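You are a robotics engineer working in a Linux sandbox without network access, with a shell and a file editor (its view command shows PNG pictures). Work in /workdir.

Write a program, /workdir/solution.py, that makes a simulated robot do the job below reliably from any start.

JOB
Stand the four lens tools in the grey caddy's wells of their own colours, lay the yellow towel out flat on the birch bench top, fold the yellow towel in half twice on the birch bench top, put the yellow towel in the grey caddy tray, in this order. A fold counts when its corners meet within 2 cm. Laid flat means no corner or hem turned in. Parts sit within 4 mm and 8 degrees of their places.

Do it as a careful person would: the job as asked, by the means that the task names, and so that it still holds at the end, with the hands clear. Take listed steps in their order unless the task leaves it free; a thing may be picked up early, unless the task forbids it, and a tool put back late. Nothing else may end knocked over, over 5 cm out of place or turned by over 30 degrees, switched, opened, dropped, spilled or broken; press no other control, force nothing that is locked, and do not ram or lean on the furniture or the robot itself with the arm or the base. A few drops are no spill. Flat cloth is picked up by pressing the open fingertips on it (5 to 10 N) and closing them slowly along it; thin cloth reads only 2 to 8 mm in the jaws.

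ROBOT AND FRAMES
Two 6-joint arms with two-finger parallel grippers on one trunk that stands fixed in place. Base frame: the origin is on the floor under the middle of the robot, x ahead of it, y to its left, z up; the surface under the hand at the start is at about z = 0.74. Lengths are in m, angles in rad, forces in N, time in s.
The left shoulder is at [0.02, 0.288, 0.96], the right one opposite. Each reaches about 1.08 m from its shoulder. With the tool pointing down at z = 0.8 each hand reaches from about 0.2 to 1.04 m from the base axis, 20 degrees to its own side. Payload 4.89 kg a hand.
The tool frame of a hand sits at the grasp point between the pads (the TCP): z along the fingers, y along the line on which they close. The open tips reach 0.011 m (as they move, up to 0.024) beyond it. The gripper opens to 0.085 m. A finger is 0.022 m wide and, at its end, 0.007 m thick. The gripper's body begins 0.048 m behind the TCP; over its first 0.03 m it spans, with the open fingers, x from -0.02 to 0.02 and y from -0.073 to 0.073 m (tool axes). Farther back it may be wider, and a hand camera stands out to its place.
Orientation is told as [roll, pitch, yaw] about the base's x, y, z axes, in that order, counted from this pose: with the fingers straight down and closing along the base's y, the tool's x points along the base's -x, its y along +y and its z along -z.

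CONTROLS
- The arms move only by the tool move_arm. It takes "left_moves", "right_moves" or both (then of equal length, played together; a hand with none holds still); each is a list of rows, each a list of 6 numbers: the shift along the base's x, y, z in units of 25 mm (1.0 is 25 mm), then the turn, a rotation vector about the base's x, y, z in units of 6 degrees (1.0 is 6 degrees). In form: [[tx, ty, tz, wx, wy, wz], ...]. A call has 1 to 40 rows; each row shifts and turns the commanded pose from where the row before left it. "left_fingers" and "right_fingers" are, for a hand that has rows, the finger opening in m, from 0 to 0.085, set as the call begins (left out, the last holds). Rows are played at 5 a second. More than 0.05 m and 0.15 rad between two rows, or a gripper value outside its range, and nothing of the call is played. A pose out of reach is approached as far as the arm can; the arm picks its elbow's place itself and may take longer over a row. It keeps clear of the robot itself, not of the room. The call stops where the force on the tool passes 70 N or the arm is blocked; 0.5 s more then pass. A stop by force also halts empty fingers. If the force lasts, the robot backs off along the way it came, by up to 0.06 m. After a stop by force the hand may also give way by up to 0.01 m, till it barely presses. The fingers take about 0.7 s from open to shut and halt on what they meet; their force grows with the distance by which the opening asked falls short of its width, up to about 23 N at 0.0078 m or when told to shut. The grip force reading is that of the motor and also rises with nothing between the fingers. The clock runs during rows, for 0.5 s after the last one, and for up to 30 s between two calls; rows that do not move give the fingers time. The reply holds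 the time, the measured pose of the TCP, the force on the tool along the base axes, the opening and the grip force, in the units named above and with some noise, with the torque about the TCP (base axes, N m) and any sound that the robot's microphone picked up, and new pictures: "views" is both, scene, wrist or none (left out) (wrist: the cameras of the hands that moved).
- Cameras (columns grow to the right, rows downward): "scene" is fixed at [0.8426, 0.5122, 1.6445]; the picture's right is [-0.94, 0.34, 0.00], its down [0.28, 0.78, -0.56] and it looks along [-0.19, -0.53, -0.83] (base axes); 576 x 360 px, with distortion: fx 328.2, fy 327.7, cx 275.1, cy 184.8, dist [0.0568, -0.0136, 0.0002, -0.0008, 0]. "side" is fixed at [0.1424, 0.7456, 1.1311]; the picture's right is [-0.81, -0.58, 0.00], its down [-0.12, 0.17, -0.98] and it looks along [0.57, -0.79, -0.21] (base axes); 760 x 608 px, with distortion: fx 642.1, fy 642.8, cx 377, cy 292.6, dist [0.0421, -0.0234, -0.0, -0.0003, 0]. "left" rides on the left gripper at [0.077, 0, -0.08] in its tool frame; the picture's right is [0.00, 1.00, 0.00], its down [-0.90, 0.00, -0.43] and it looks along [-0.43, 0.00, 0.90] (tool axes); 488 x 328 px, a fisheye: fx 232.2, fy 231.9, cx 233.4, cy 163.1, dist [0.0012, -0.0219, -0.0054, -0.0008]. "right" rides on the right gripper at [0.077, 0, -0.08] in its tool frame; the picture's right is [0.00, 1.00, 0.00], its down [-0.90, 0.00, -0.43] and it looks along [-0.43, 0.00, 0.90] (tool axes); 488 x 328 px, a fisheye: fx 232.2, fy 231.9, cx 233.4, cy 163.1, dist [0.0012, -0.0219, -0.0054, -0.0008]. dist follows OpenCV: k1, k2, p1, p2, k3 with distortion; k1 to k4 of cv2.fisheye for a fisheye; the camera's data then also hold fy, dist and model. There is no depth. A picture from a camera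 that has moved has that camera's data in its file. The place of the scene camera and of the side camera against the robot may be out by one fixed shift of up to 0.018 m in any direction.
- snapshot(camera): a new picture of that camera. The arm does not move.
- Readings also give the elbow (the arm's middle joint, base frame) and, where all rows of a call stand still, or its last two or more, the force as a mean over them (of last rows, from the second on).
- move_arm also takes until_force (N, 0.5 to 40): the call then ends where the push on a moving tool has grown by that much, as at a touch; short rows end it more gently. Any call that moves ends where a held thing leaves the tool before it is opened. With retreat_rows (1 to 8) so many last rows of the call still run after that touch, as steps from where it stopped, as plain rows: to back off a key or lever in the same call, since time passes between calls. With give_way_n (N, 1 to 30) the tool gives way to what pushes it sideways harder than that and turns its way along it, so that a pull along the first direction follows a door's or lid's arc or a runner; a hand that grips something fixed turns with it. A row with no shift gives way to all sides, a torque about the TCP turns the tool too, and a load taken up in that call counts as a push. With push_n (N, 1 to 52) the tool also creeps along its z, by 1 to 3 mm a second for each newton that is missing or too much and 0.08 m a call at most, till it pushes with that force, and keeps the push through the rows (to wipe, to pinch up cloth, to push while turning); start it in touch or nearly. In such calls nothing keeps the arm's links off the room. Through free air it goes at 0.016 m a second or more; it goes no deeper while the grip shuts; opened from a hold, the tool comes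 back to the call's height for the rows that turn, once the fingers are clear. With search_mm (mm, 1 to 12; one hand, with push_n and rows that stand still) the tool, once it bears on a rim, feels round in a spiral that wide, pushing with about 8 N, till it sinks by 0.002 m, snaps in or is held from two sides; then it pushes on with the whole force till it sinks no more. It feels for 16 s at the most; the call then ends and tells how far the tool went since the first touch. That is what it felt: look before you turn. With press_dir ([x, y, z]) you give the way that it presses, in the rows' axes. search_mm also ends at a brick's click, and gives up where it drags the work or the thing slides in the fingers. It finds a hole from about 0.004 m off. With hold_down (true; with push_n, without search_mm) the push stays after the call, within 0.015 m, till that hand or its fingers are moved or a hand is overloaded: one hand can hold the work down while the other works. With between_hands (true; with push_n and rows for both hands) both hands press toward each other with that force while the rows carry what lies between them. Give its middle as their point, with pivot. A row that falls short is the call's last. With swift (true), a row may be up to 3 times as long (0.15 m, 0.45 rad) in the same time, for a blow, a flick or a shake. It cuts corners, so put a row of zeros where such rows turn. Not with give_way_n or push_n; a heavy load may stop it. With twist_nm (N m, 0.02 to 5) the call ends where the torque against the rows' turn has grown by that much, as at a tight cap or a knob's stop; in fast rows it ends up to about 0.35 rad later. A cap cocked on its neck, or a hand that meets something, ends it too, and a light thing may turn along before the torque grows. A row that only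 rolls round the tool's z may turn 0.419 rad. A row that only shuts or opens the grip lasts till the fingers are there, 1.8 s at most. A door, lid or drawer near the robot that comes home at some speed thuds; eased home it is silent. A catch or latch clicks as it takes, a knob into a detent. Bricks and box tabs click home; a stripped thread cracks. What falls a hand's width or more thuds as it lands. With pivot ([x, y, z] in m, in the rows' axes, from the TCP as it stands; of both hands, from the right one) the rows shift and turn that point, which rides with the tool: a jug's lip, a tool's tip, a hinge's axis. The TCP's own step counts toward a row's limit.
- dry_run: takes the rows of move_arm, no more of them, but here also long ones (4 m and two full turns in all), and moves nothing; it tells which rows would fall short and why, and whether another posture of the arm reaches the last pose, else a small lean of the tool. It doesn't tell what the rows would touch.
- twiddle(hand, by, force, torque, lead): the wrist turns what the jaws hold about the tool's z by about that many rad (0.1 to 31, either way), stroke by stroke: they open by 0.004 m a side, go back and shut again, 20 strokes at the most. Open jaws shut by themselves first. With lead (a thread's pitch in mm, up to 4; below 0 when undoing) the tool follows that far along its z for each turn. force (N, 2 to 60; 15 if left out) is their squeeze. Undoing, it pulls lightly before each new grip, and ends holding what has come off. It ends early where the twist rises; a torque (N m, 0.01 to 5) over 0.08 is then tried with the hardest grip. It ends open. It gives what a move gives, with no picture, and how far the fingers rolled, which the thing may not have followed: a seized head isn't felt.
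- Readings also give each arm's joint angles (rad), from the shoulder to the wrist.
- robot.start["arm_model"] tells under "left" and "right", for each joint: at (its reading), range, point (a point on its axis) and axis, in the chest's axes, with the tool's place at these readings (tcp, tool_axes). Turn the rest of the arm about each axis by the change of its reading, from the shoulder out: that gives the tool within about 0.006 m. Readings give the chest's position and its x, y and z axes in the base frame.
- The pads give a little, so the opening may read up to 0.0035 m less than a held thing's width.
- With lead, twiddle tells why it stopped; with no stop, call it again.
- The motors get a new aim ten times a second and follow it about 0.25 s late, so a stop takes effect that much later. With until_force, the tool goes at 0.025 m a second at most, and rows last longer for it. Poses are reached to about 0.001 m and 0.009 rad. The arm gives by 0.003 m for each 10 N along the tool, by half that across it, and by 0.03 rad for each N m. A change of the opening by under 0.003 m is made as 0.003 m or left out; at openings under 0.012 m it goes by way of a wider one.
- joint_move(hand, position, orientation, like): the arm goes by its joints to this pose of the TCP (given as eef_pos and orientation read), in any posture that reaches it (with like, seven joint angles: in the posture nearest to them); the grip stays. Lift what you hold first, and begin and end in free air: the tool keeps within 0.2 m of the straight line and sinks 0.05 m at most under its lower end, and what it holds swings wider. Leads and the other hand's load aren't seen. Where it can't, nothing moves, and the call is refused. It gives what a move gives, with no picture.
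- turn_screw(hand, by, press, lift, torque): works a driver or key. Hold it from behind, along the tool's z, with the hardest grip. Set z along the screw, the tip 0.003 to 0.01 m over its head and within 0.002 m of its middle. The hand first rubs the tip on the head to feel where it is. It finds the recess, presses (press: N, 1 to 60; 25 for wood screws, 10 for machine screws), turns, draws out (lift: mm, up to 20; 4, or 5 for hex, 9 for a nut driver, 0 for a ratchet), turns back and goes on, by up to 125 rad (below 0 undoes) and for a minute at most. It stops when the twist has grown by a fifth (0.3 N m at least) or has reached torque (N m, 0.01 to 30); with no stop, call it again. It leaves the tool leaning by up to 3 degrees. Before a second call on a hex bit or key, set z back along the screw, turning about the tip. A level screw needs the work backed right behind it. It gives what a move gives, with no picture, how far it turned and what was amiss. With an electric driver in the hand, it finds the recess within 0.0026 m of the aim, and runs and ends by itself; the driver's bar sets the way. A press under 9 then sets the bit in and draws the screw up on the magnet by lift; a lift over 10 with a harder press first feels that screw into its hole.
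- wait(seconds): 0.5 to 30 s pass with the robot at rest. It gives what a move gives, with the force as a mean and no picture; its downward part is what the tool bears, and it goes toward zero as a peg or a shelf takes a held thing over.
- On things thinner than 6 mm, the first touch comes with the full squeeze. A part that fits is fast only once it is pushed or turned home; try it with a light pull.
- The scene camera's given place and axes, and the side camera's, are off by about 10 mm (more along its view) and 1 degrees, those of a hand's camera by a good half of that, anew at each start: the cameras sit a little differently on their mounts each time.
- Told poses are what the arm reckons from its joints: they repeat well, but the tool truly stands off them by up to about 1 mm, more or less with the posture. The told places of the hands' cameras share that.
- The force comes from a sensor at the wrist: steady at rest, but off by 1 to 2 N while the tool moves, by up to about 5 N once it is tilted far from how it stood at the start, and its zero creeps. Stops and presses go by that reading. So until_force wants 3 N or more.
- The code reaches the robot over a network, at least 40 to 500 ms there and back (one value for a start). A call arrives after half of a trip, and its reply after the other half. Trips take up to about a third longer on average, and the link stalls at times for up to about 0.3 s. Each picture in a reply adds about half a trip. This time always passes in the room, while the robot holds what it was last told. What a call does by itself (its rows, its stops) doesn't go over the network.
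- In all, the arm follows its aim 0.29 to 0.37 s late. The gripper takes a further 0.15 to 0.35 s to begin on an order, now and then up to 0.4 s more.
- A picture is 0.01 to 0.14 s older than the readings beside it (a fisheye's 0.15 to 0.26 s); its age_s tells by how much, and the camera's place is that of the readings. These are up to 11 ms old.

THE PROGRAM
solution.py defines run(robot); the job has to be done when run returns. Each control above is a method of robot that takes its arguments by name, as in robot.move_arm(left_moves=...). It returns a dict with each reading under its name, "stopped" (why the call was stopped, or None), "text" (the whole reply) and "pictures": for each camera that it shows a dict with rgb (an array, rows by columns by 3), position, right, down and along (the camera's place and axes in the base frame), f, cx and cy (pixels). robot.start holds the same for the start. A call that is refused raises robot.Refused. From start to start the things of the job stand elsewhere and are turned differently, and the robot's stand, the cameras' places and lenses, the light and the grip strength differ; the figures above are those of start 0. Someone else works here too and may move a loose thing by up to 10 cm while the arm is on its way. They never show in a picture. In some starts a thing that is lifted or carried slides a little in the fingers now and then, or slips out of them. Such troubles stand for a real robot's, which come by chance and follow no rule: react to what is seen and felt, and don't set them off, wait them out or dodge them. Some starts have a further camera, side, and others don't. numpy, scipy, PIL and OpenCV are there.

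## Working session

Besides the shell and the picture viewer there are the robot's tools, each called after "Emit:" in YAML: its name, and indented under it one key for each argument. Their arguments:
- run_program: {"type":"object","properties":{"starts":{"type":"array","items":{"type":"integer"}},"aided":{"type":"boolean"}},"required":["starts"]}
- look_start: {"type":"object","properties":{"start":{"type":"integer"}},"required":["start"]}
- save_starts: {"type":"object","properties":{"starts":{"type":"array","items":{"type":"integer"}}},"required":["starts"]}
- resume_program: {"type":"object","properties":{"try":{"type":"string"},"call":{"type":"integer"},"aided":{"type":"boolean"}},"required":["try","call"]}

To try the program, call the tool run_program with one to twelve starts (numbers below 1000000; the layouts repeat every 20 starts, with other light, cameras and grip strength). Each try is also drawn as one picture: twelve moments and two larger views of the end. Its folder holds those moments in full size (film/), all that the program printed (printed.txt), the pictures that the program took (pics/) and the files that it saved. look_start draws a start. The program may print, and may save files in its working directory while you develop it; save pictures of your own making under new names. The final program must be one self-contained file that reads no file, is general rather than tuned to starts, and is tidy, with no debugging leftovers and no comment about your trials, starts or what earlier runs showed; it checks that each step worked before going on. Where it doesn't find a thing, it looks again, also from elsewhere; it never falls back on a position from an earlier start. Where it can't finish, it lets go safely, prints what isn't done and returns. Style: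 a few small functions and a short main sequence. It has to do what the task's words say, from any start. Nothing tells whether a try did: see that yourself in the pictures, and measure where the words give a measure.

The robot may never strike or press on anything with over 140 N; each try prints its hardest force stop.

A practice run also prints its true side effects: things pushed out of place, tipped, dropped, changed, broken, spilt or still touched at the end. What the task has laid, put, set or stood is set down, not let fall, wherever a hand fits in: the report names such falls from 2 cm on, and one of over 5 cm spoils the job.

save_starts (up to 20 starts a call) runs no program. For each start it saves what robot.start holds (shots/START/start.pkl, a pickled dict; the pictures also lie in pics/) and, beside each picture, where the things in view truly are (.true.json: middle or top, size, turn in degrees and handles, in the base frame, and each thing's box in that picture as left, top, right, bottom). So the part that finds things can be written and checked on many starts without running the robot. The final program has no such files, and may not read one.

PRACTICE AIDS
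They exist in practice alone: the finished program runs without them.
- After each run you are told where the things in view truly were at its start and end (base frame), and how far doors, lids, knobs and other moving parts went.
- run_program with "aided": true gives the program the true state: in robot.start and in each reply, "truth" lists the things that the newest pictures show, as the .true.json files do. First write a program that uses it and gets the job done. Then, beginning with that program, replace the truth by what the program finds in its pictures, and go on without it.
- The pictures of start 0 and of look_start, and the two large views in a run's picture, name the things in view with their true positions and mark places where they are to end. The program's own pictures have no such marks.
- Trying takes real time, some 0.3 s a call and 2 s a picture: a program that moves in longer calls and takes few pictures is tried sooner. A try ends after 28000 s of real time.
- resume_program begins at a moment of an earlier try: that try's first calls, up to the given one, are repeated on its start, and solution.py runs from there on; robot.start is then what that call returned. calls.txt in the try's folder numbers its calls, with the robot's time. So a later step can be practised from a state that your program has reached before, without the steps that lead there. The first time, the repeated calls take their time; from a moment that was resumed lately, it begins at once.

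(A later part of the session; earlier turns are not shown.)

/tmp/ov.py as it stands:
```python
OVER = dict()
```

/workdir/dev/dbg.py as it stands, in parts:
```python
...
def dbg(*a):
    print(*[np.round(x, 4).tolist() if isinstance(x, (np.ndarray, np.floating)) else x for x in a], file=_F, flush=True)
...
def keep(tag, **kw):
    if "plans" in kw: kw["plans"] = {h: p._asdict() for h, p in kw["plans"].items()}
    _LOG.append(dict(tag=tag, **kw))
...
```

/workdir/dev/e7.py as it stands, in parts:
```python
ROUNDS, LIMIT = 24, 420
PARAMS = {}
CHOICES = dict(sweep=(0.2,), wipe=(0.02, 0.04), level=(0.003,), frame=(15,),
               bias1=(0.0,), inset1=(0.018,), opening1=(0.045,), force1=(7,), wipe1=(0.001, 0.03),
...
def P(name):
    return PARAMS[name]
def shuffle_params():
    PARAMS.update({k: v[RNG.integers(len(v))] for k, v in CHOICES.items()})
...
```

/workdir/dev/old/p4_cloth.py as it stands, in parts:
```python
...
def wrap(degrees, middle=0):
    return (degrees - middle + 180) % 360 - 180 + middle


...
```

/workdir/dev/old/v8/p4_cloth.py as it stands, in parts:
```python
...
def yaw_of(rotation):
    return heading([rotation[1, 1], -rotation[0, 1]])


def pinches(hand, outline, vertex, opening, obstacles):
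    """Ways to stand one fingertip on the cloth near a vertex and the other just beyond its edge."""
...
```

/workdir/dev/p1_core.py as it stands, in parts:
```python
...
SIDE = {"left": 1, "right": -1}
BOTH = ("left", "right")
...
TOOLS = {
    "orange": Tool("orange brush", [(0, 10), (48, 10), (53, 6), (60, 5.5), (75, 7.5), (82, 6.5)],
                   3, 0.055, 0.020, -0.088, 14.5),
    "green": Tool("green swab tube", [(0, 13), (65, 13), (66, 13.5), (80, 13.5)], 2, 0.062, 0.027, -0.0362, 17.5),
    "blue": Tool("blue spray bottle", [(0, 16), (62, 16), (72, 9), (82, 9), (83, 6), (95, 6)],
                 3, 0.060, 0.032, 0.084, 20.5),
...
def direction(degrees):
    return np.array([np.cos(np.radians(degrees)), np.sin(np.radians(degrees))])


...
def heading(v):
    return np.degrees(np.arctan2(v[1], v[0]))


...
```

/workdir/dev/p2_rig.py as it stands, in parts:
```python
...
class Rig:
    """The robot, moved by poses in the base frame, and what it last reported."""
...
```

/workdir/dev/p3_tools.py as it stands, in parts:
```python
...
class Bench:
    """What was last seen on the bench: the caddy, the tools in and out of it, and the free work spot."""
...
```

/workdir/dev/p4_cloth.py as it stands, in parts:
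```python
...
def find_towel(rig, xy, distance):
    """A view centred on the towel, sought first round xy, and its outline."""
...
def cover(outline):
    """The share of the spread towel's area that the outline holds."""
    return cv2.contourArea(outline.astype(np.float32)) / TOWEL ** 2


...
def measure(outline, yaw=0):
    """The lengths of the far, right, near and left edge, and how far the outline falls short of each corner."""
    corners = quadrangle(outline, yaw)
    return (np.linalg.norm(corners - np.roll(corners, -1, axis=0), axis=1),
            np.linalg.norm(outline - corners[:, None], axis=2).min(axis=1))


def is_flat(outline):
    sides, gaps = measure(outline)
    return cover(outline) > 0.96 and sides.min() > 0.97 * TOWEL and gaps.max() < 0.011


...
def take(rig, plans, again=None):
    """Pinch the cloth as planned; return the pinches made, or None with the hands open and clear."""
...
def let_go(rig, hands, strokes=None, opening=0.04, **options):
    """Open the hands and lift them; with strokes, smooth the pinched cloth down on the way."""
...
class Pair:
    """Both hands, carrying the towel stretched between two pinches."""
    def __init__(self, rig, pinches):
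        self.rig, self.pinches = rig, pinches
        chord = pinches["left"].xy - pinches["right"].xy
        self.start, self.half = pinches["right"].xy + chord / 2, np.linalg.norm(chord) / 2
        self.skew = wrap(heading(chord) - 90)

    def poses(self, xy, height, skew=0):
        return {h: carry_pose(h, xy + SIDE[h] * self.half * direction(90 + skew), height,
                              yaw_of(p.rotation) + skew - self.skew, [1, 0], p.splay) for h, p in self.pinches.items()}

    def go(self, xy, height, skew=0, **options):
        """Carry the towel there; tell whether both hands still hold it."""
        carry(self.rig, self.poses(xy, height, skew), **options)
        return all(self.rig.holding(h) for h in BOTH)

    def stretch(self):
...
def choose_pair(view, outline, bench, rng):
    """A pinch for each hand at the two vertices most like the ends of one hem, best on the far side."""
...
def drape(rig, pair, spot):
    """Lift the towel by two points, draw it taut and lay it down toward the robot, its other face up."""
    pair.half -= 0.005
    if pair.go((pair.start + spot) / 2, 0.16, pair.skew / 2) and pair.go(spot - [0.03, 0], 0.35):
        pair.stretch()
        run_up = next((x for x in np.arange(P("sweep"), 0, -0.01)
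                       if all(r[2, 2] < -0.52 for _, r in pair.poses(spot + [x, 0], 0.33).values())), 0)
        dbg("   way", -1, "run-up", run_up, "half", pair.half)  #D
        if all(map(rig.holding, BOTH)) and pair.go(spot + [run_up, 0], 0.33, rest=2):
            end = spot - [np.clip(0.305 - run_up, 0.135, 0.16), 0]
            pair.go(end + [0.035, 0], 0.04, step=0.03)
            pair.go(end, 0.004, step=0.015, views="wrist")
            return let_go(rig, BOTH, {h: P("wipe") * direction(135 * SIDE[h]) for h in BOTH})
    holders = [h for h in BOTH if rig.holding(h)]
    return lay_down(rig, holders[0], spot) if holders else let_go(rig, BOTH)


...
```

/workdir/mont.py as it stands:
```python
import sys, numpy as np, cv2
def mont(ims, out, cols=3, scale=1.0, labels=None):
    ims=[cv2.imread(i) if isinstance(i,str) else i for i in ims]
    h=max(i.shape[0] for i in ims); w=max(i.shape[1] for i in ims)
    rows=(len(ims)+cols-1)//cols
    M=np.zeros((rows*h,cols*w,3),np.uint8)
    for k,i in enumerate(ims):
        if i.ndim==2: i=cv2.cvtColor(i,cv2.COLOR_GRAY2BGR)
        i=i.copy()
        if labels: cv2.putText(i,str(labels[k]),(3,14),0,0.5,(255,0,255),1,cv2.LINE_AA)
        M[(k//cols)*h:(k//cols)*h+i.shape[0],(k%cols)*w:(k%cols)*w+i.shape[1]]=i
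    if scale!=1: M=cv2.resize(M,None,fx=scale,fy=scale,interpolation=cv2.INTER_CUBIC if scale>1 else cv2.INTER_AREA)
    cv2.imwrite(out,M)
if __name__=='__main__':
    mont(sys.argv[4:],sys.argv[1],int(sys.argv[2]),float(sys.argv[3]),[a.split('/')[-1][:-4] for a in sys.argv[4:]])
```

View /tmp/a.png

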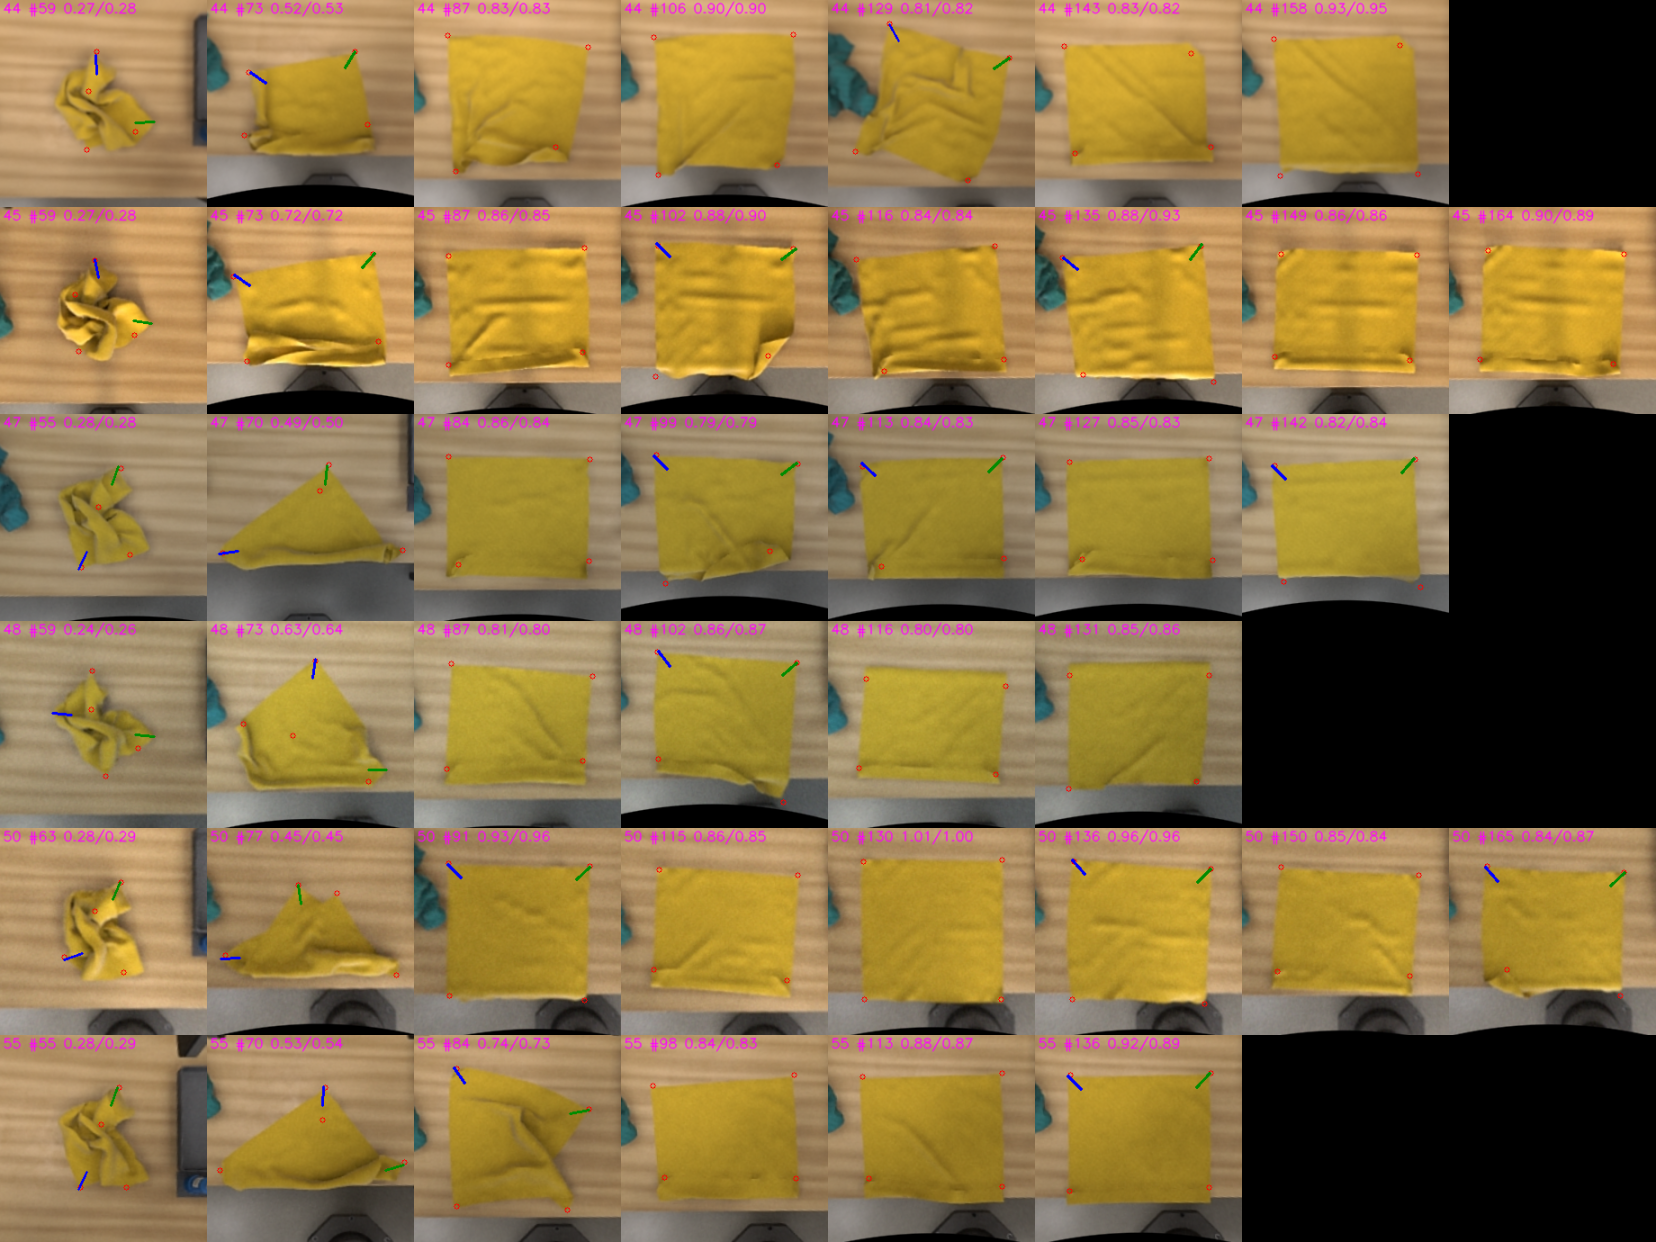

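```bash
cd /workdir/runs; ls -d */ | sed 's/_start.*//' | uniq -c; cat ../dev/wstat.py; ls ../dev/old/*
```

```text
      1 002
      6 003
      3 004
      8 005
      1 006
      1 007
     12 008
      1 009
      1 010
      1 011
      1 012
      1 013
      1 014
      1 015
      1 016
      1 017
      1 018
     12 019
      1 020
      1 021
      1 022
      1 023
      1 024
     12 025
import pickle,glob,sys,numpy as np
N={'orange brush':(0.020,0.781,-0.088),'green swab tube':(0.027,0.78,-0.0362),'blue spray bottle':(0.032,0.787,0.084),'red blower':(0.040,0.796,0.024)}
res={k:[] for k in N}
for run in sorted(sum([glob.glob('../runs/%s_start*'%a) for a in sys.argv[1:]],[])):
    try: L=pickle.load(open(run+'/log.pkl','rb'))
    except Exception: continue
    cad=None
    for e in L:
        if e['tag']=='mounts': break
        if e['tag']!='pic' or 't' not in e['st'] or not e['st'].get('truth'): continue
        st=e['st']; p=np.array(st['right_eef_pos'])
        for t in st['truth']:
            if t['name']=='grey caddy': cad=t
        if 'force on the tool changed' not in (st['stopped'] or ''): continue
        for t in st['truth']:
            if t['name'] in N and cad and st['right_gripper_force']>10 and np.linalg.norm((t['centre']-p)[:2])<0.01:
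                w=np.array(cad['centre'][:2])+[-0.113,N[t['name']][2]]
                d=np.array(t['centre'][:2])-w
                if np.linalg.norm(d)<0.02: res[t['name']].append((*d*1e3,1e3*(t['centre'][2]-N[t['name']][1]),t['tilt'],run[-2:],*(p[:2]-w)*1e3))
for k,v in res.items():
    print(k)
    print('  in ',' '.join('%s:%.0f,%.0f'%(x[4],x[0],x[1]) for x in v if x[2]<12))
    print('  out',' '.join('%s:%.0f,%.0f'%(x[4],x[0],x[1]) for x in v if x[2]>=12))
../dev/old/p1_core.py
../dev/old/p2_rig.py
../dev/old/p3_tools.py
../dev/old/p4_cloth.py

../dev/old/v10:
e7.py
p1_core.py
p2_rig.py
p3_tools.py
p4_cloth.py
pstat.py

../dev/old/v8:
e5.py
p1_core.py
p2_rig.py
p3_tools.py
p4_cloth.py

../dev/old/v9:
e6.py
p1_core.py
p2_rig.py
p3_tools.py
p4_cloth.py
pstat.py
```

```bash
cd /workdir/dev; for d in ../runs/019_start*; do echo "== $d"; grep -E "^(ROUND|FOLD|   way)" $d/dbg.txt | sed -E "s/\{.*//" | cut -c1-100 | awk '{ if ($1=="ROUND") printf " %s", $3; else if ($1=="way") printf " [%s]", $2; else printf " %s", $1 } END {print ""}'; done; python3 rounds.py 019 2>&1 | tail -3
```

```text
== ../runs/019_start32
 0.24 [1] 0.51 [-1] 0.88 [1] 0.91 0.94 [-1] 0.86 [1] 0.96
== ../runs/019_start33
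 0.26 [1] 0.64 [-1] 0.97 [1] 1.01 0.98 [-1] 0.90 0.93
== ../runs/019_start34
 0.31 [1] 0.54 [-1] 0.92 [1] 0.91 [-1] 1.01 [1] 0.99 [-1] 0.26 [1] 0.50
== ../runs/019_start35
 0.28 [1] 0.49 [-1] 0.60 [1] 0.57 [-1] 0.92 [1] 0.99 0.99 0.97 0.96
== ../runs/019_start36
 0.32 [1] 0.75 [-1] 0.89 [1] 0.93 [-1] 0.30 [1] 0.75 [-1] 0.97 [1] 0.93
== ../runs/019_start37
 0.30 [1] 0.38 [-1] 0.88 [1] 0.84 0.27 [1] 0.53 [-1] 0.86 [1] 0.96 [-1] 0.90
== ../runs/019_start38
 0.31 [1] 0.53 [-1] 0.94 [1] 1.00 [-1] 1.00 [1] 0.99 FOLD1 FOLD2
== ../runs/019_start39
 0.26 [1] 0.44 [-1] 0.68 [1] 0.99 [-1] 0.96 [1] 0.87 [-1] 0.86 [1] 0.97 [-1] 0.96
== ../runs/019_start40
 0.25 [1] 0.36 [-1] 0.55 [1] 0.99 [-1] 0.94 [1] 0.95 0.96
== ../runs/019_start41
 0.25 [1] 0.51 [-1] 0.96 0.92 [1] 0.73 [-1] 0.96 [1] 0.97 [-1] 0.94 [1] 0.91
== ../runs/019_start42
 0.26 [1] 0.80 [-1] 1.00 [1] 0.91 0.20 [1] 0.57
== ../runs/019_start43
 0.24 [1] 0.55 [-1] 0.99 [1] 0.88 [-1] 1.00 [1] 1.02 [-1] 0.90 [1] 0.86
```

View /tmp/a.png

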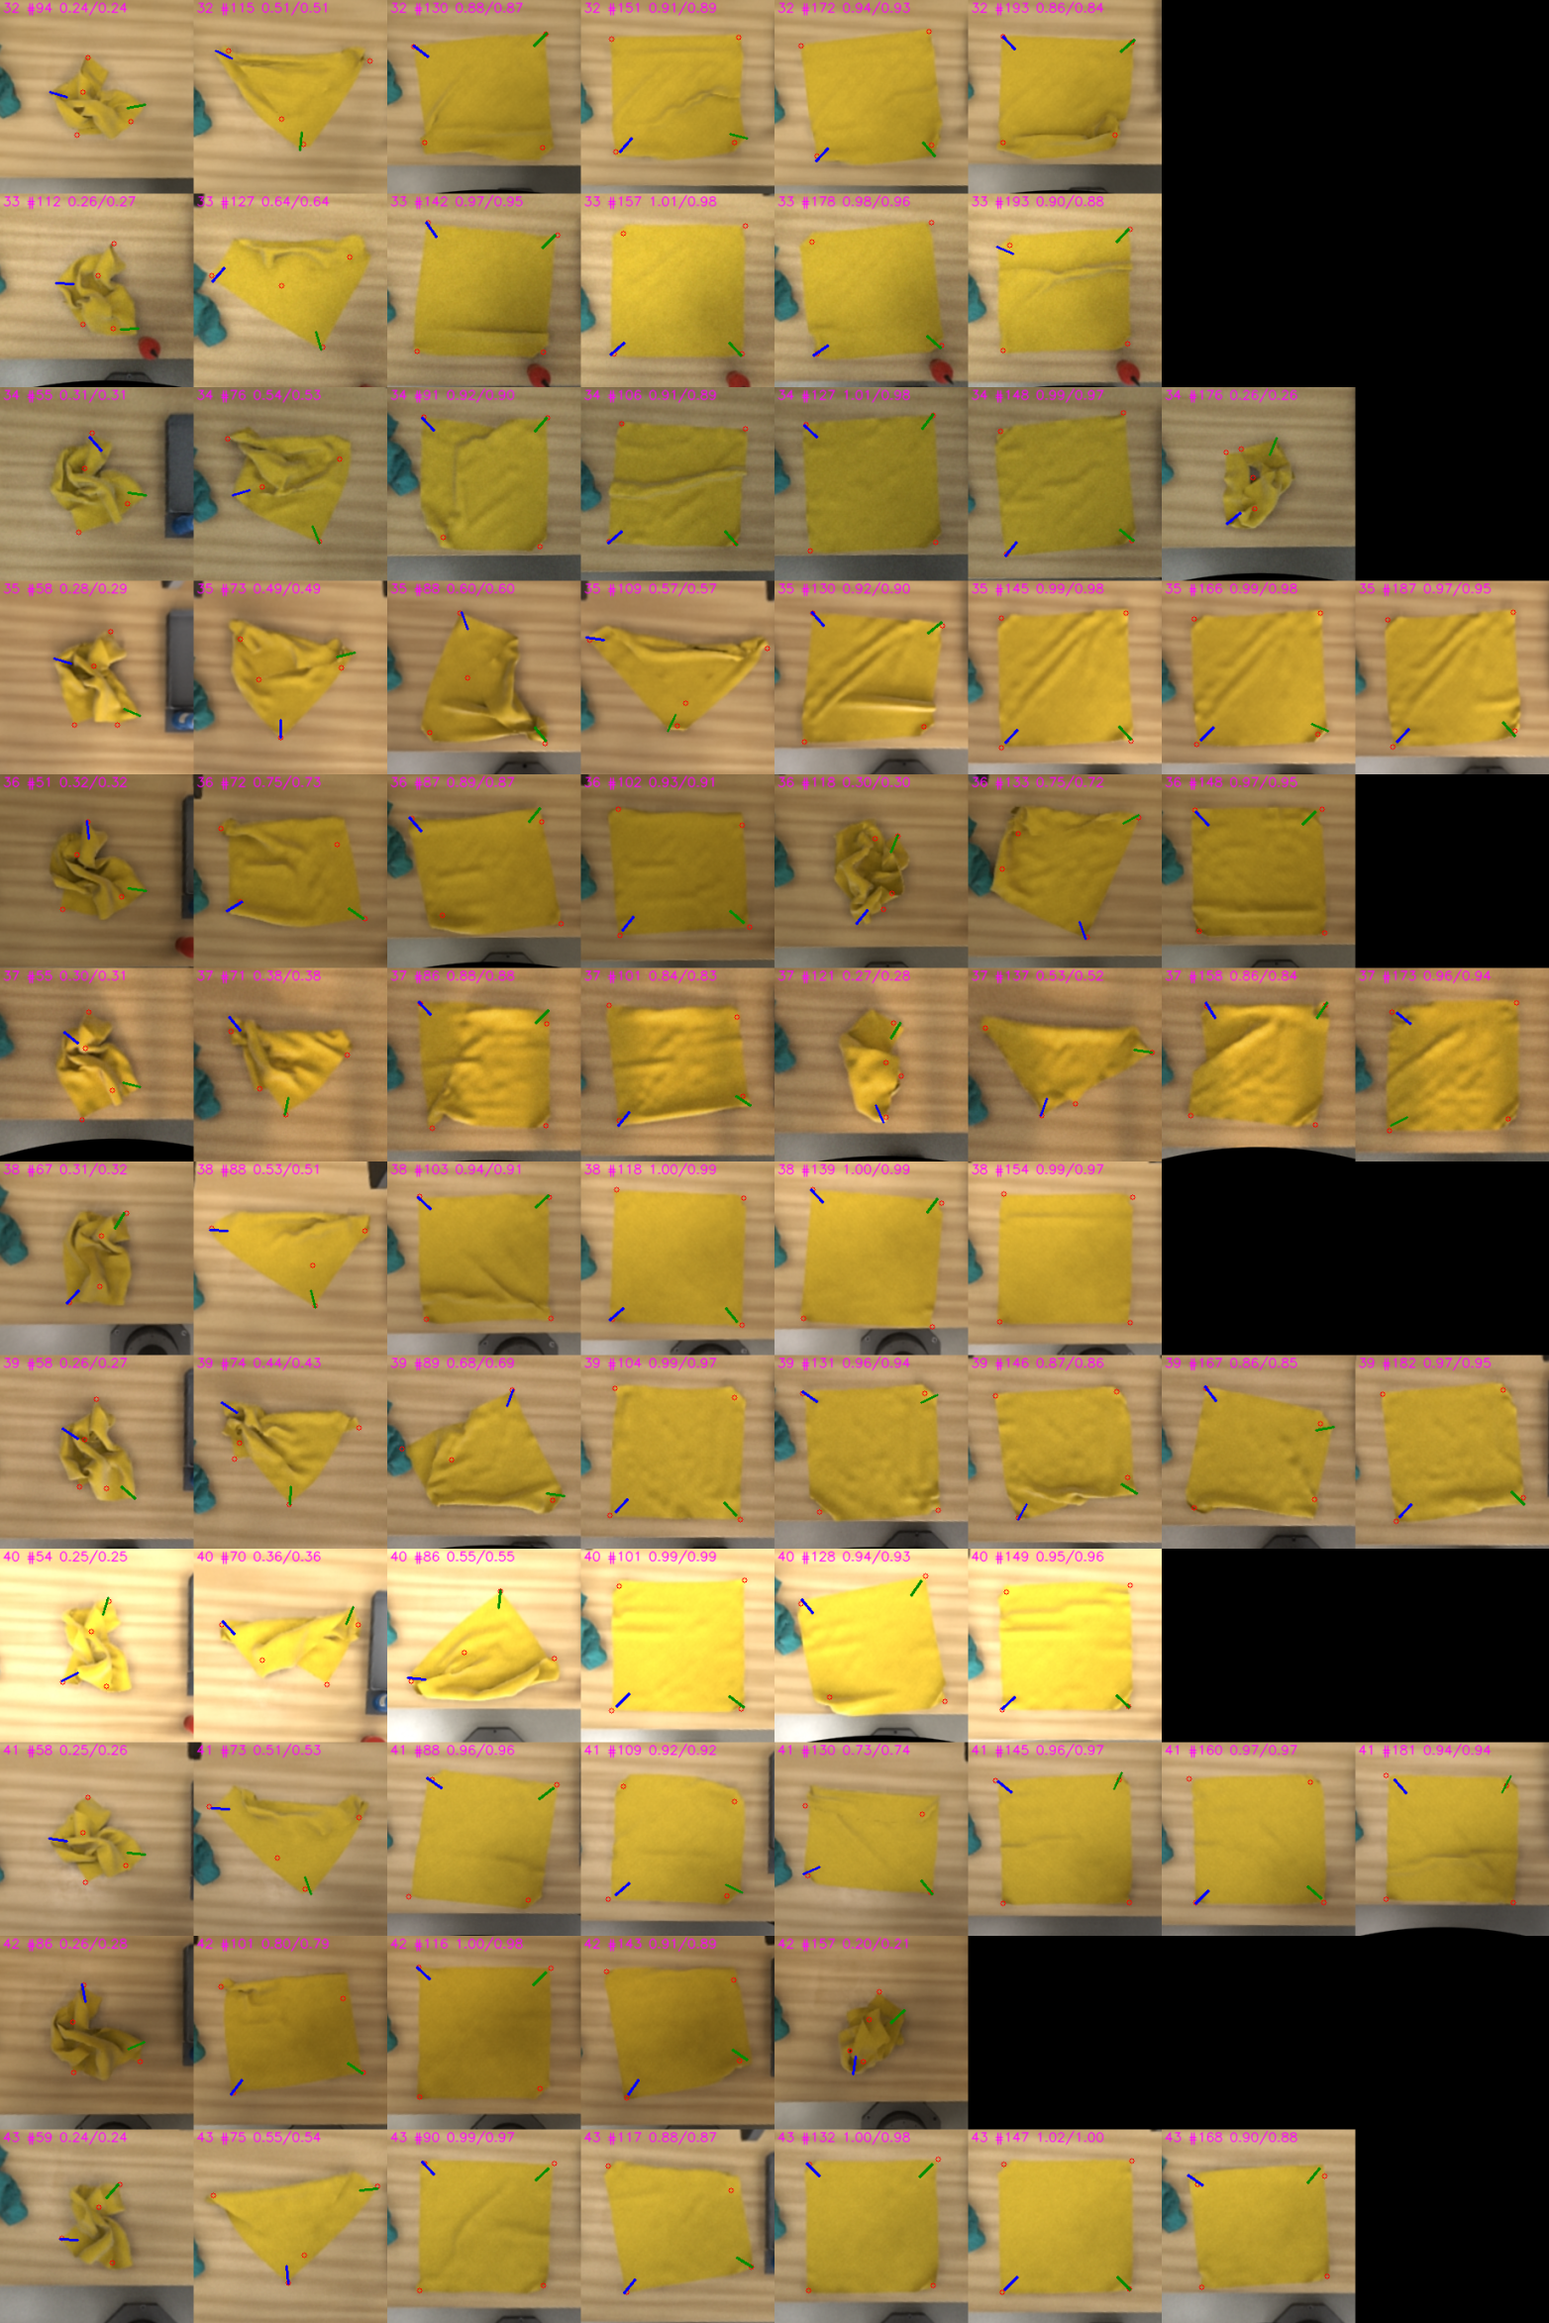

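```bash
cd /workdir/dev; cat x4.py x5.py ov.sh last.sh seq.py fl.py; sed -n '/^def drape/,/^def spread_towel/p' old/v9/p4_cloth.py
```

```text
def run(robot):
    global RNG, LIMIT
    RNG = np.random.default_rng(1); LIMIT = 2000
    CHOICES.update(wipe1=(0.03,), wipe2=(0.03,), opening3=(0.035,))
    shuffle_params()
    rig, rng = Rig(robot), np.random.default_rng(0)
    rig.mounts = {'left': np.array([0.00100924, -0.01536631, 0.00406623, 0.00146131, -0.00052537, -0.01998995]), 'right': np.array([-0.0097922, -0.01077947, 0.00807591, 0.00554224, 0.00190692, -0.00270547])}
    bench = Bench(np.array([0.7031964, -0.15105689, 0.00414321])); bench.stowed = set(TOOLS)
    keep("mounts", mounts=rig.mounts, caddy=bench.caddy)
    finish(rig, bench, spread_towel(rig, bench, rng))
def run(robot):
    global RNG, LIMIT
    RNG = np.random.default_rng(1); LIMIT = 2000
    CHOICES.update(wipe1=(0.03,), wipe2=(0.03,), opening3=(0.035,))
    shuffle_params(); PARAMS.update(OVER)
    rig, rng = Rig(robot), np.random.default_rng(0)
    rig.mounts = {'left': np.array([0.00100924, -0.01536631, 0.00406623, 0.00146131, -0.00052537, -0.01998995]), 'right': np.array([-0.0097922, -0.01077947, 0.00807591, 0.00554224, 0.00190692, -0.00270547])}
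    bench = Bench(np.array([0.7031964, -0.15105689, 0.00414321])); bench.stowed = set(TOOLS); bench.spot = bench.caddy[:2] + [0.05, 0.375]
    keep("mounts", mounts=rig.mounts, caddy=bench.caddy)
    fold(rig, find_towel(rig, bench.spot, 0.4)[1], 2, bench.spot + [0.06, -0.09])
#!/bin/bash
cd /workdir/dev; echo "OVER = dict($2)" > /tmp/ov.py; ./mk.sh e7.py $1 /tmp/ov.py
#!/bin/bash
# last.sh: panels and reports of the newest run
cd /workdir/dev; r=$(ls -d ../runs/* | sort | tail -1); echo $r; grep -E "REPORT|PINCH|Error|stopped|FOLD|TRAY" $r/dbg.txt | cut -c1-${W:-200}
python3 - $r "$@" <<'PY'
import sys; r=sys.argv[1]; sys.argv=['x']+sys.argv[2:]
exec(open('rounds.py').read().split("if __name__")[0].replace("m=[e for e in L if e['tag']=='mounts'][0]","m=([e for e in L if e['tag']=='mounts']+[dict(mounts={'left':np.zeros(6)})])[0]"))
o,l=panels(r,0.2,float(sys.argv[1]) if len(sys.argv)>1 else 0.0014); mont(o,'/tmp/a.png',min(len(o),5),1,l)
PY
import sys,pickle; sys.path.insert(0,'..')
from mont import *
# seq.py cols scale RUN.START:cams:n1-n2 (whole pictures)
ims=[];lab=[]
for a in sys.argv[3:]:
    run,cam,ns=a.split(':'); ns=[int(n) for n in ns.split(',')] if '-' not in ns else range(int(ns.split('-')[0]),int(ns.split('-')[1])+1)
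    r,s=run.split('.')
    for e in pickle.load(open(f'../runs/{r}_start{s}/log.pkl','rb')):
        if e['tag']=='pic' and e['n'] in ns:
            for c in cam.split(','):
                if c in e['st']['pictures']:
                    im=e['st']['pictures'][c]['rgb'][...,::-1][20:328,60:420]
                    im=(255*(im/255.)**0.8).astype(np.uint8)
                    ims.append(cv2.resize(im,None,fx=float(sys.argv[2]),fy=float(sys.argv[2]),interpolation=cv2.INTER_CUBIC)); lab.append(f"{s} #{e['n']} {c[0]}")
mont(ims,'/tmp/a.png',int(sys.argv[1]),1,lab)
import sys,re,glob,ast,numpy as np
r=sys.argv[1]; f=glob.glob('../runs/%s_start%s/dbg.txt'%tuple((r.split('.')+['*'])[:2]))[0]
lo,hi=(int(a) for a in sys.argv[2].split('-')) if len(sys.argv)>2 else (0,9999); n=0
for l in open(f):
    l=l.rstrip()
    if l.startswith('#'):
        n=int(l.split()[0][1:])
        if not lo<=n<=hi: continue
        hs=re.findall(r'([LR]) (\[[^\]]*\]) (\[[^\]]*\]) F(\[[^\]]*\]) w([\d.]+)/(\d+)',l)
        tail=l.split('}',1)[1][:90] if '}' in l else ''
        print('\n#%d'%n,*['%s %d,%d,%d w%d/%s'%(h,*np.round(1000*(np.array(ast.literal_eval(p))-[0,0,0.764])),round(1e4*float(w)),g) for h,p,o,F,w,g in hs],tail,end='')
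    elif not lo<=n<=hi: continue
    elif l.startswith('      towel'):
        c=np.array(ast.literal_eval(re.search(r'\[\[.*\]\]',l)[0]))-[0,0,0.74]; print('  |',' '.join('%d,%d,%d'%tuple(np.round(1000*x)) for x in c),end='')
    elif l.startswith(('FOLD','TRAY','GIVE','ROUND','Trace')): print('\n'+l.split('{')[0],end='')
def drape(rig, pair, spot, way):
    """Lift the towel by two points, draw it taut and lay it down away from the robot (way 1) or toward it (-1)."""
    ahead = np.array([way, 0])
    pair.half -= 0.005
    if pair.go((pair.start + spot) / 2, 0.16, pair.skew / 2) and pair.go(spot - [0.03, 0], 0.35):
        pair.stretch()
        run_up = next((x for x in np.arange(P("sweep", "left"), 0, -0.01)
                       if all(r[2, 2] < -0.52 for _, r in pair.poses(spot - x * ahead, 0.33).values())), 0)
        dbg("   way", way, "run-up", run_up, "half", pair.half)  #D
        if all(map(rig.holding, BOTH)) and pair.go(spot - run_up * ahead, 0.33, rest=2):
            end = spot + np.clip(0.305 - run_up, 0.135, 0.16) * ahead
            pair.go(end - 0.035 * ahead, 0.04, step=0.03)
            pair.go(end, P("height", "left"), step=0.015, views="wrist")
            strokes = {h: P("wipe", h) * direction(90 * SIDE[h] - 45 * SIDE[h] * way) for h in BOTH}
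            return let_go(rig, BOTH, strokes, P("release", "left"), **(dict(push_n=P("press", "left"), press_dir=[0, 0, -1]) if P("press", "left") else {}))
    holders = [h for h in BOTH if rig.holding(h)]
    return lay_down(rig, holders[0], spot) if holders else let_go(rig, BOTH)


def spread_towel(rig, bench, rng):
```

```bash
cd /workdir/dev; python3 - <<'E'
s=open('p4_cloth.py').read()
s=s.replace('''        self.skew = wrap(heading(chord) - 90)

    def poses''','''        self.skew = wrap(heading(chord) - 90)
        self.yaws = {h: wrap(yaw_of(p.rotation) - self.skew, -20 * SIDE[h]) for h, p in pinches.items()}

    def mirror(self):
        """Turn the hands with the corners that will lie the other face up."""
        for hand, pinch in self.pinches.items():
            outward = wrap(pinch.outward - self.skew)
            if abs(outward) < 80:
                self.yaws[hand] = SIDE[hand] * np.clip(SIDE[hand] * (self.yaws[hand] - 2 * outward), -160, 120)

    def poses''')
s=s.replace("yaw_of(p.rotation) + skew - self.skew, [1, 0], p.splay)","self.yaws[h] + skew, [1, 0], p.splay)")
s=s.replace('''            pair.go(end + [0.035, 0], 0.04, step=0.03)
            pair.go(end, 0.004, step=0.015, views="wrist")
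            return let_go(rig, BOTH, {h: P("wipe") * direction(135 * SIDE[h]) for h in BOTH})''','''            pair.mirror()
            pair.go(end + [0.035, 0], 0.04, step=0.03, views="wrist")
            pair.go(end, P("height"), step=0.015, views="wrist")
            return let_go(rig, BOTH, {h: P("wipe") * direction(135 * SIDE[h]) for h in BOTH}, P("release"))''')
open('p4_cloth.py','w').write(s)
s=open('e7.py').read()
s=s.replace("wipe=(0.02, 0.04),","wipe=(0.06,), height=(0.003,), release=(0.03,),")
open('e7.py','w').write(s)
E
cat > x6.py <<'E'
def run(robot):
    global RNG, LIMIT
    RNG = np.random.default_rng(1); LIMIT = 2000
    shuffle_params()
    rig, rng = Rig(robot), np.random.default_rng(0)
    rig.mounts = {'left': np.array([0.00100924, -0.01536631, 0.00406623, 0.00146131, -0.00052537, -0.01998995]), 'right': np.array([-0.0097922, -0.01077947, 0.00807591, 0.00554224, 0.00190692, -0.00270547])}
    bench = Bench(np.array([0.7031964, -0.15105689, 0.00414321])); bench.stowed = set(TOOLS); bench.spot = bench.caddy[:2] + [0.06, 0.37]
    keep("mounts", mounts=rig.mounts, caddy=bench.caddy)
    for over in OVER["seq"] + [None]:
        view, outline = find_towel(rig, bench.spot, 0.45)
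        dbg("REPORT cover %.2f" % cover(outline), is_flat(outline), *measure(outline))
        plans = choose_pair(view, outline, bench, rng)
        keep("plan", outline=outline, plans=plans or {})
        if over is None: break
        PARAMS.update(over)
        if pinches := take(rig, plans):
            drape(rig, Pair(rig, pinches), bench.spot)
E
./ov.sh x6.py "seq=[dict(wipe=0.06),dict(wipe=0.001)]"
```

```text
(no output)
```

Emit:
resume_program:
  try: "021_start8"
  call: 135
  aided: true

```text
start 8: the program ran to its end; ended at 442 s after 29 calls; force stops 0; side effects: none; picture: runs/026_start8/film.png
truly, at the start (base frame, m): blue spray bottle middle [0.616, -0.183, 0.787], turned 16.0 degrees; red blower middle [0.58, 0.147, 0.796], turned 15.0 degrees; green swab tube middle [0.636, -0.287, 0.78], turned -158.0 degrees; orange brush middle [0.598, -0.082, 0.781], turned -56.0 degrees; yellow towel middle [0.769, 0.212, 0.759], its own corners [[0.795, 0.225, 0.745], [0.88, 0.221, 0.757], [0.708, 0.121, 0.741], [0.648, 0.191, 0.741]], 26% lying open; birch bench top top [0.902, 0.35, 0.74], turned -90.0 degrees; grey caddy tray top [0.845, -0.15, 0.744], turned -90.0 degrees; grey caddy middle [0.817, -0.15, 0.753], turned -90.0 degrees; teal t-shirt middle [0.792, 0.563, 0.784], its own corners (two of the hem, then the upper outer ends) [[0.698, 0.555, 0.743], [0.802, 0.581, 0.742], [0.711, 0.434, 0.752], [0.723, 0.622, 0.741]], the middle of its top edge [0.902, 0.531, 0.745], 12% lying open
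truly, at the end (base frame, m): blue spray bottle middle [0.704, -0.067, 0.791], turned 16.0 degrees; red blower middle [0.705, -0.127, 0.8], turned -30.0 degrees; green swab tube middle [0.642, -0.171, 0.753], turned -147.0 degrees; orange brush middle [0.704, -0.237, 0.785], turned -63.0 degrees; yellow towel middle [0.719, 0.218, 0.745], its own corners [[0.832, 0.384, 0.741], [0.613, 0.351, 0.754], [0.578, 0.062, 0.741], [0.853, 0.099, 0.741]], 83% lying open; birch bench top top [0.902, 0.35, 0.74], turned -90.0 degrees; grey caddy tray top [0.845, -0.15, 0.744], turned -90.0 degrees; grey caddy middle [0.817, -0.15, 0.753], turned -90.0 degrees
```

```bash
cd /workdir/dev; ./last.sh; python3 fl.py $(ls -d ../runs/* | tail -1 | sed 's/.*runs.//;s/_.*//')
```

```text
../runs/026_start8
REPORT cover 0.99 True [0.3044, 0.3064, 0.3161, 0.3148] [0.0029, 0.0071, 0.0045, 0.0021]
PINCH 0 left o0.042 w0.0019/27 right o0.042 w0.0019/34
#9 t=388.8 r=60 17 L [0.7336, 0.352, 1.1139] [0, 0, -44] F[-0.6, -1.6, -0.4] w0.0016/26 R [0.7296, 0.0865, 1.1162] [-7, -6, 51] F[0.4, 0.8, -0.3] w0.0019/35 {'views': 'both', 'until_force': 3} stopped
REPORT cover 0.98 False [0.3136, 0.293, 0.315, 0.3222] [0.0092, 0.0119, 0.0088, 0.0099]
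PINCH 0 left o0.042 w0.0024/35 right o0.042 w0.0024/34
#23 t=423.4 r=167 15 L [0.7334, 0.3594, 1.1138] [0, 0, -38] F[-0.4, -2.5, -0.5] w0.0024/34 R [0.7287, 0.0783, 1.1175] [-7, -6, 49] F[-0.1, 2.3, -0.3] w0.0024/34 {'views': 'both', 'until_force': 3} sto
REPORT cover 0.84 False [0.3172, 0.2994, 0.3077, 0.2402] [0.0099, 0.018, 0.0199, 0.0015]

#1 L 801,219,334 w853/0 R 614,-250,256 w853/0   | 965,329,1 652,346,1 632,34,3 942,40,1
#2 L 953,320,50 w424/0 R 929,49,53 w424/0 
#3 L 952,319,6 w424/0 R 928,49,8 w424/0 
#4 L 951,318,-1 w424/0 R 928,49,1 w429/0 
#5 L 951,317,1 w19/27 R 928,50,3 w19/35 
#6 L 952,318,9 w19/27 R 928,49,9 w19/34   | 952,317,9 667,348,1 647,38,4 931,52,18
#7 L 856,329,160 w19/26 R 843,77,164 w19/35 
#8 L 733,346,349 w19/26 R 730,92,351 w19/35 
#9 L 734,352,350 w16/26 R 730,86,352 w19/35  stopped in row 4 (left hand): the force on the tool changed by as much as was asked; the   | 735,351,350 746,337,49 697,39,80 732,85,361
#10 L 936,348,333 w16/26 R 923,89,332 w19/35 
#11 L 663,348,41 w16/26 R 662,89,40 w19/35   | 662,346,41 941,343,3 853,63,5 663,89,48
#12 L 629,348,4 w16/26 R 629,90,4 w19/35   | 627,346,4 917,360,3 857,63,1 629,90,11
#13 L 586,391,3 w297/0 R 586,48,3 w300/0   | 611,355,17 915,361,3 858,63,1 598,58,2
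#14 L 586,391,136 w297/0 R 586,47,136 w300/0   | 611,355,17 915,361,3 858,63,1 606,68,17
#15 L 800,219,335 w853/0 R 613,-250,257 w853/0 
#16 L 903,350,50 w424/0 R 870,61,52 w424/0 
#17 L 902,350,7 w424/0 R 869,62,8 w424/0   | 611,355,17 915,361,3 858,62,1 606,68,17
#18 L 902,350,-1 w424/0 R 869,62,0 w429/0 
#19 L 902,348,1 w24/34 R 869,64,2 w24/35 
#20 L 901,349,8 w24/35 R 869,64,9 w24/34   | 626,352,17 901,348,9 865,60,1 623,65,17
#21 L 833,353,161 w24/35 R 815,74,160 w24/35 
#22 L 733,357,349 w24/35 R 729,80,353 w24/35 
#23 L 733,359,350 w24/34 R 729,78,353 w24/34  stopped in row 3 (left hand): the force on the tool changed by as much as was asked; the   | 707,379,106 734,359,351 731,70,341 697,89,96
#24 L 936,357,334 w24/35 R 924,81,333 w24/35 
#25 L 664,356,40 w24/35 R 662,82,41 w24/35   | 832,384,1 662,355,41 670,82,29 853,99,1
#26 L 628,357,3 w24/35 R 629,82,5 w24/34   | 832,384,1 627,355,4 643,88,1 853,99,1
#27 L 628,358,3 w305/0 R 627,80,2 w300/0   | 832,384,1 618,350,14 651,97,2 853,99,1
#28 L 627,358,135 w305/0 R 627,80,137 w305/0   | 832,384,1 613,351,14 578,62,1 853,99,1
#29 L 800,219,335 w848/0 R 613,-249,255 w848/0 
```

View /tmp/a.png

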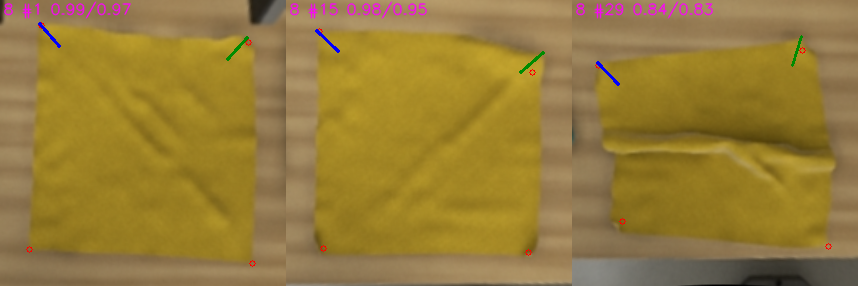

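```bash
cd /workdir/dev; python3 seq.py 4 1.2 026.8:left,right:6,11,12,13,14,26,27,28
```

```text
(no output)
```

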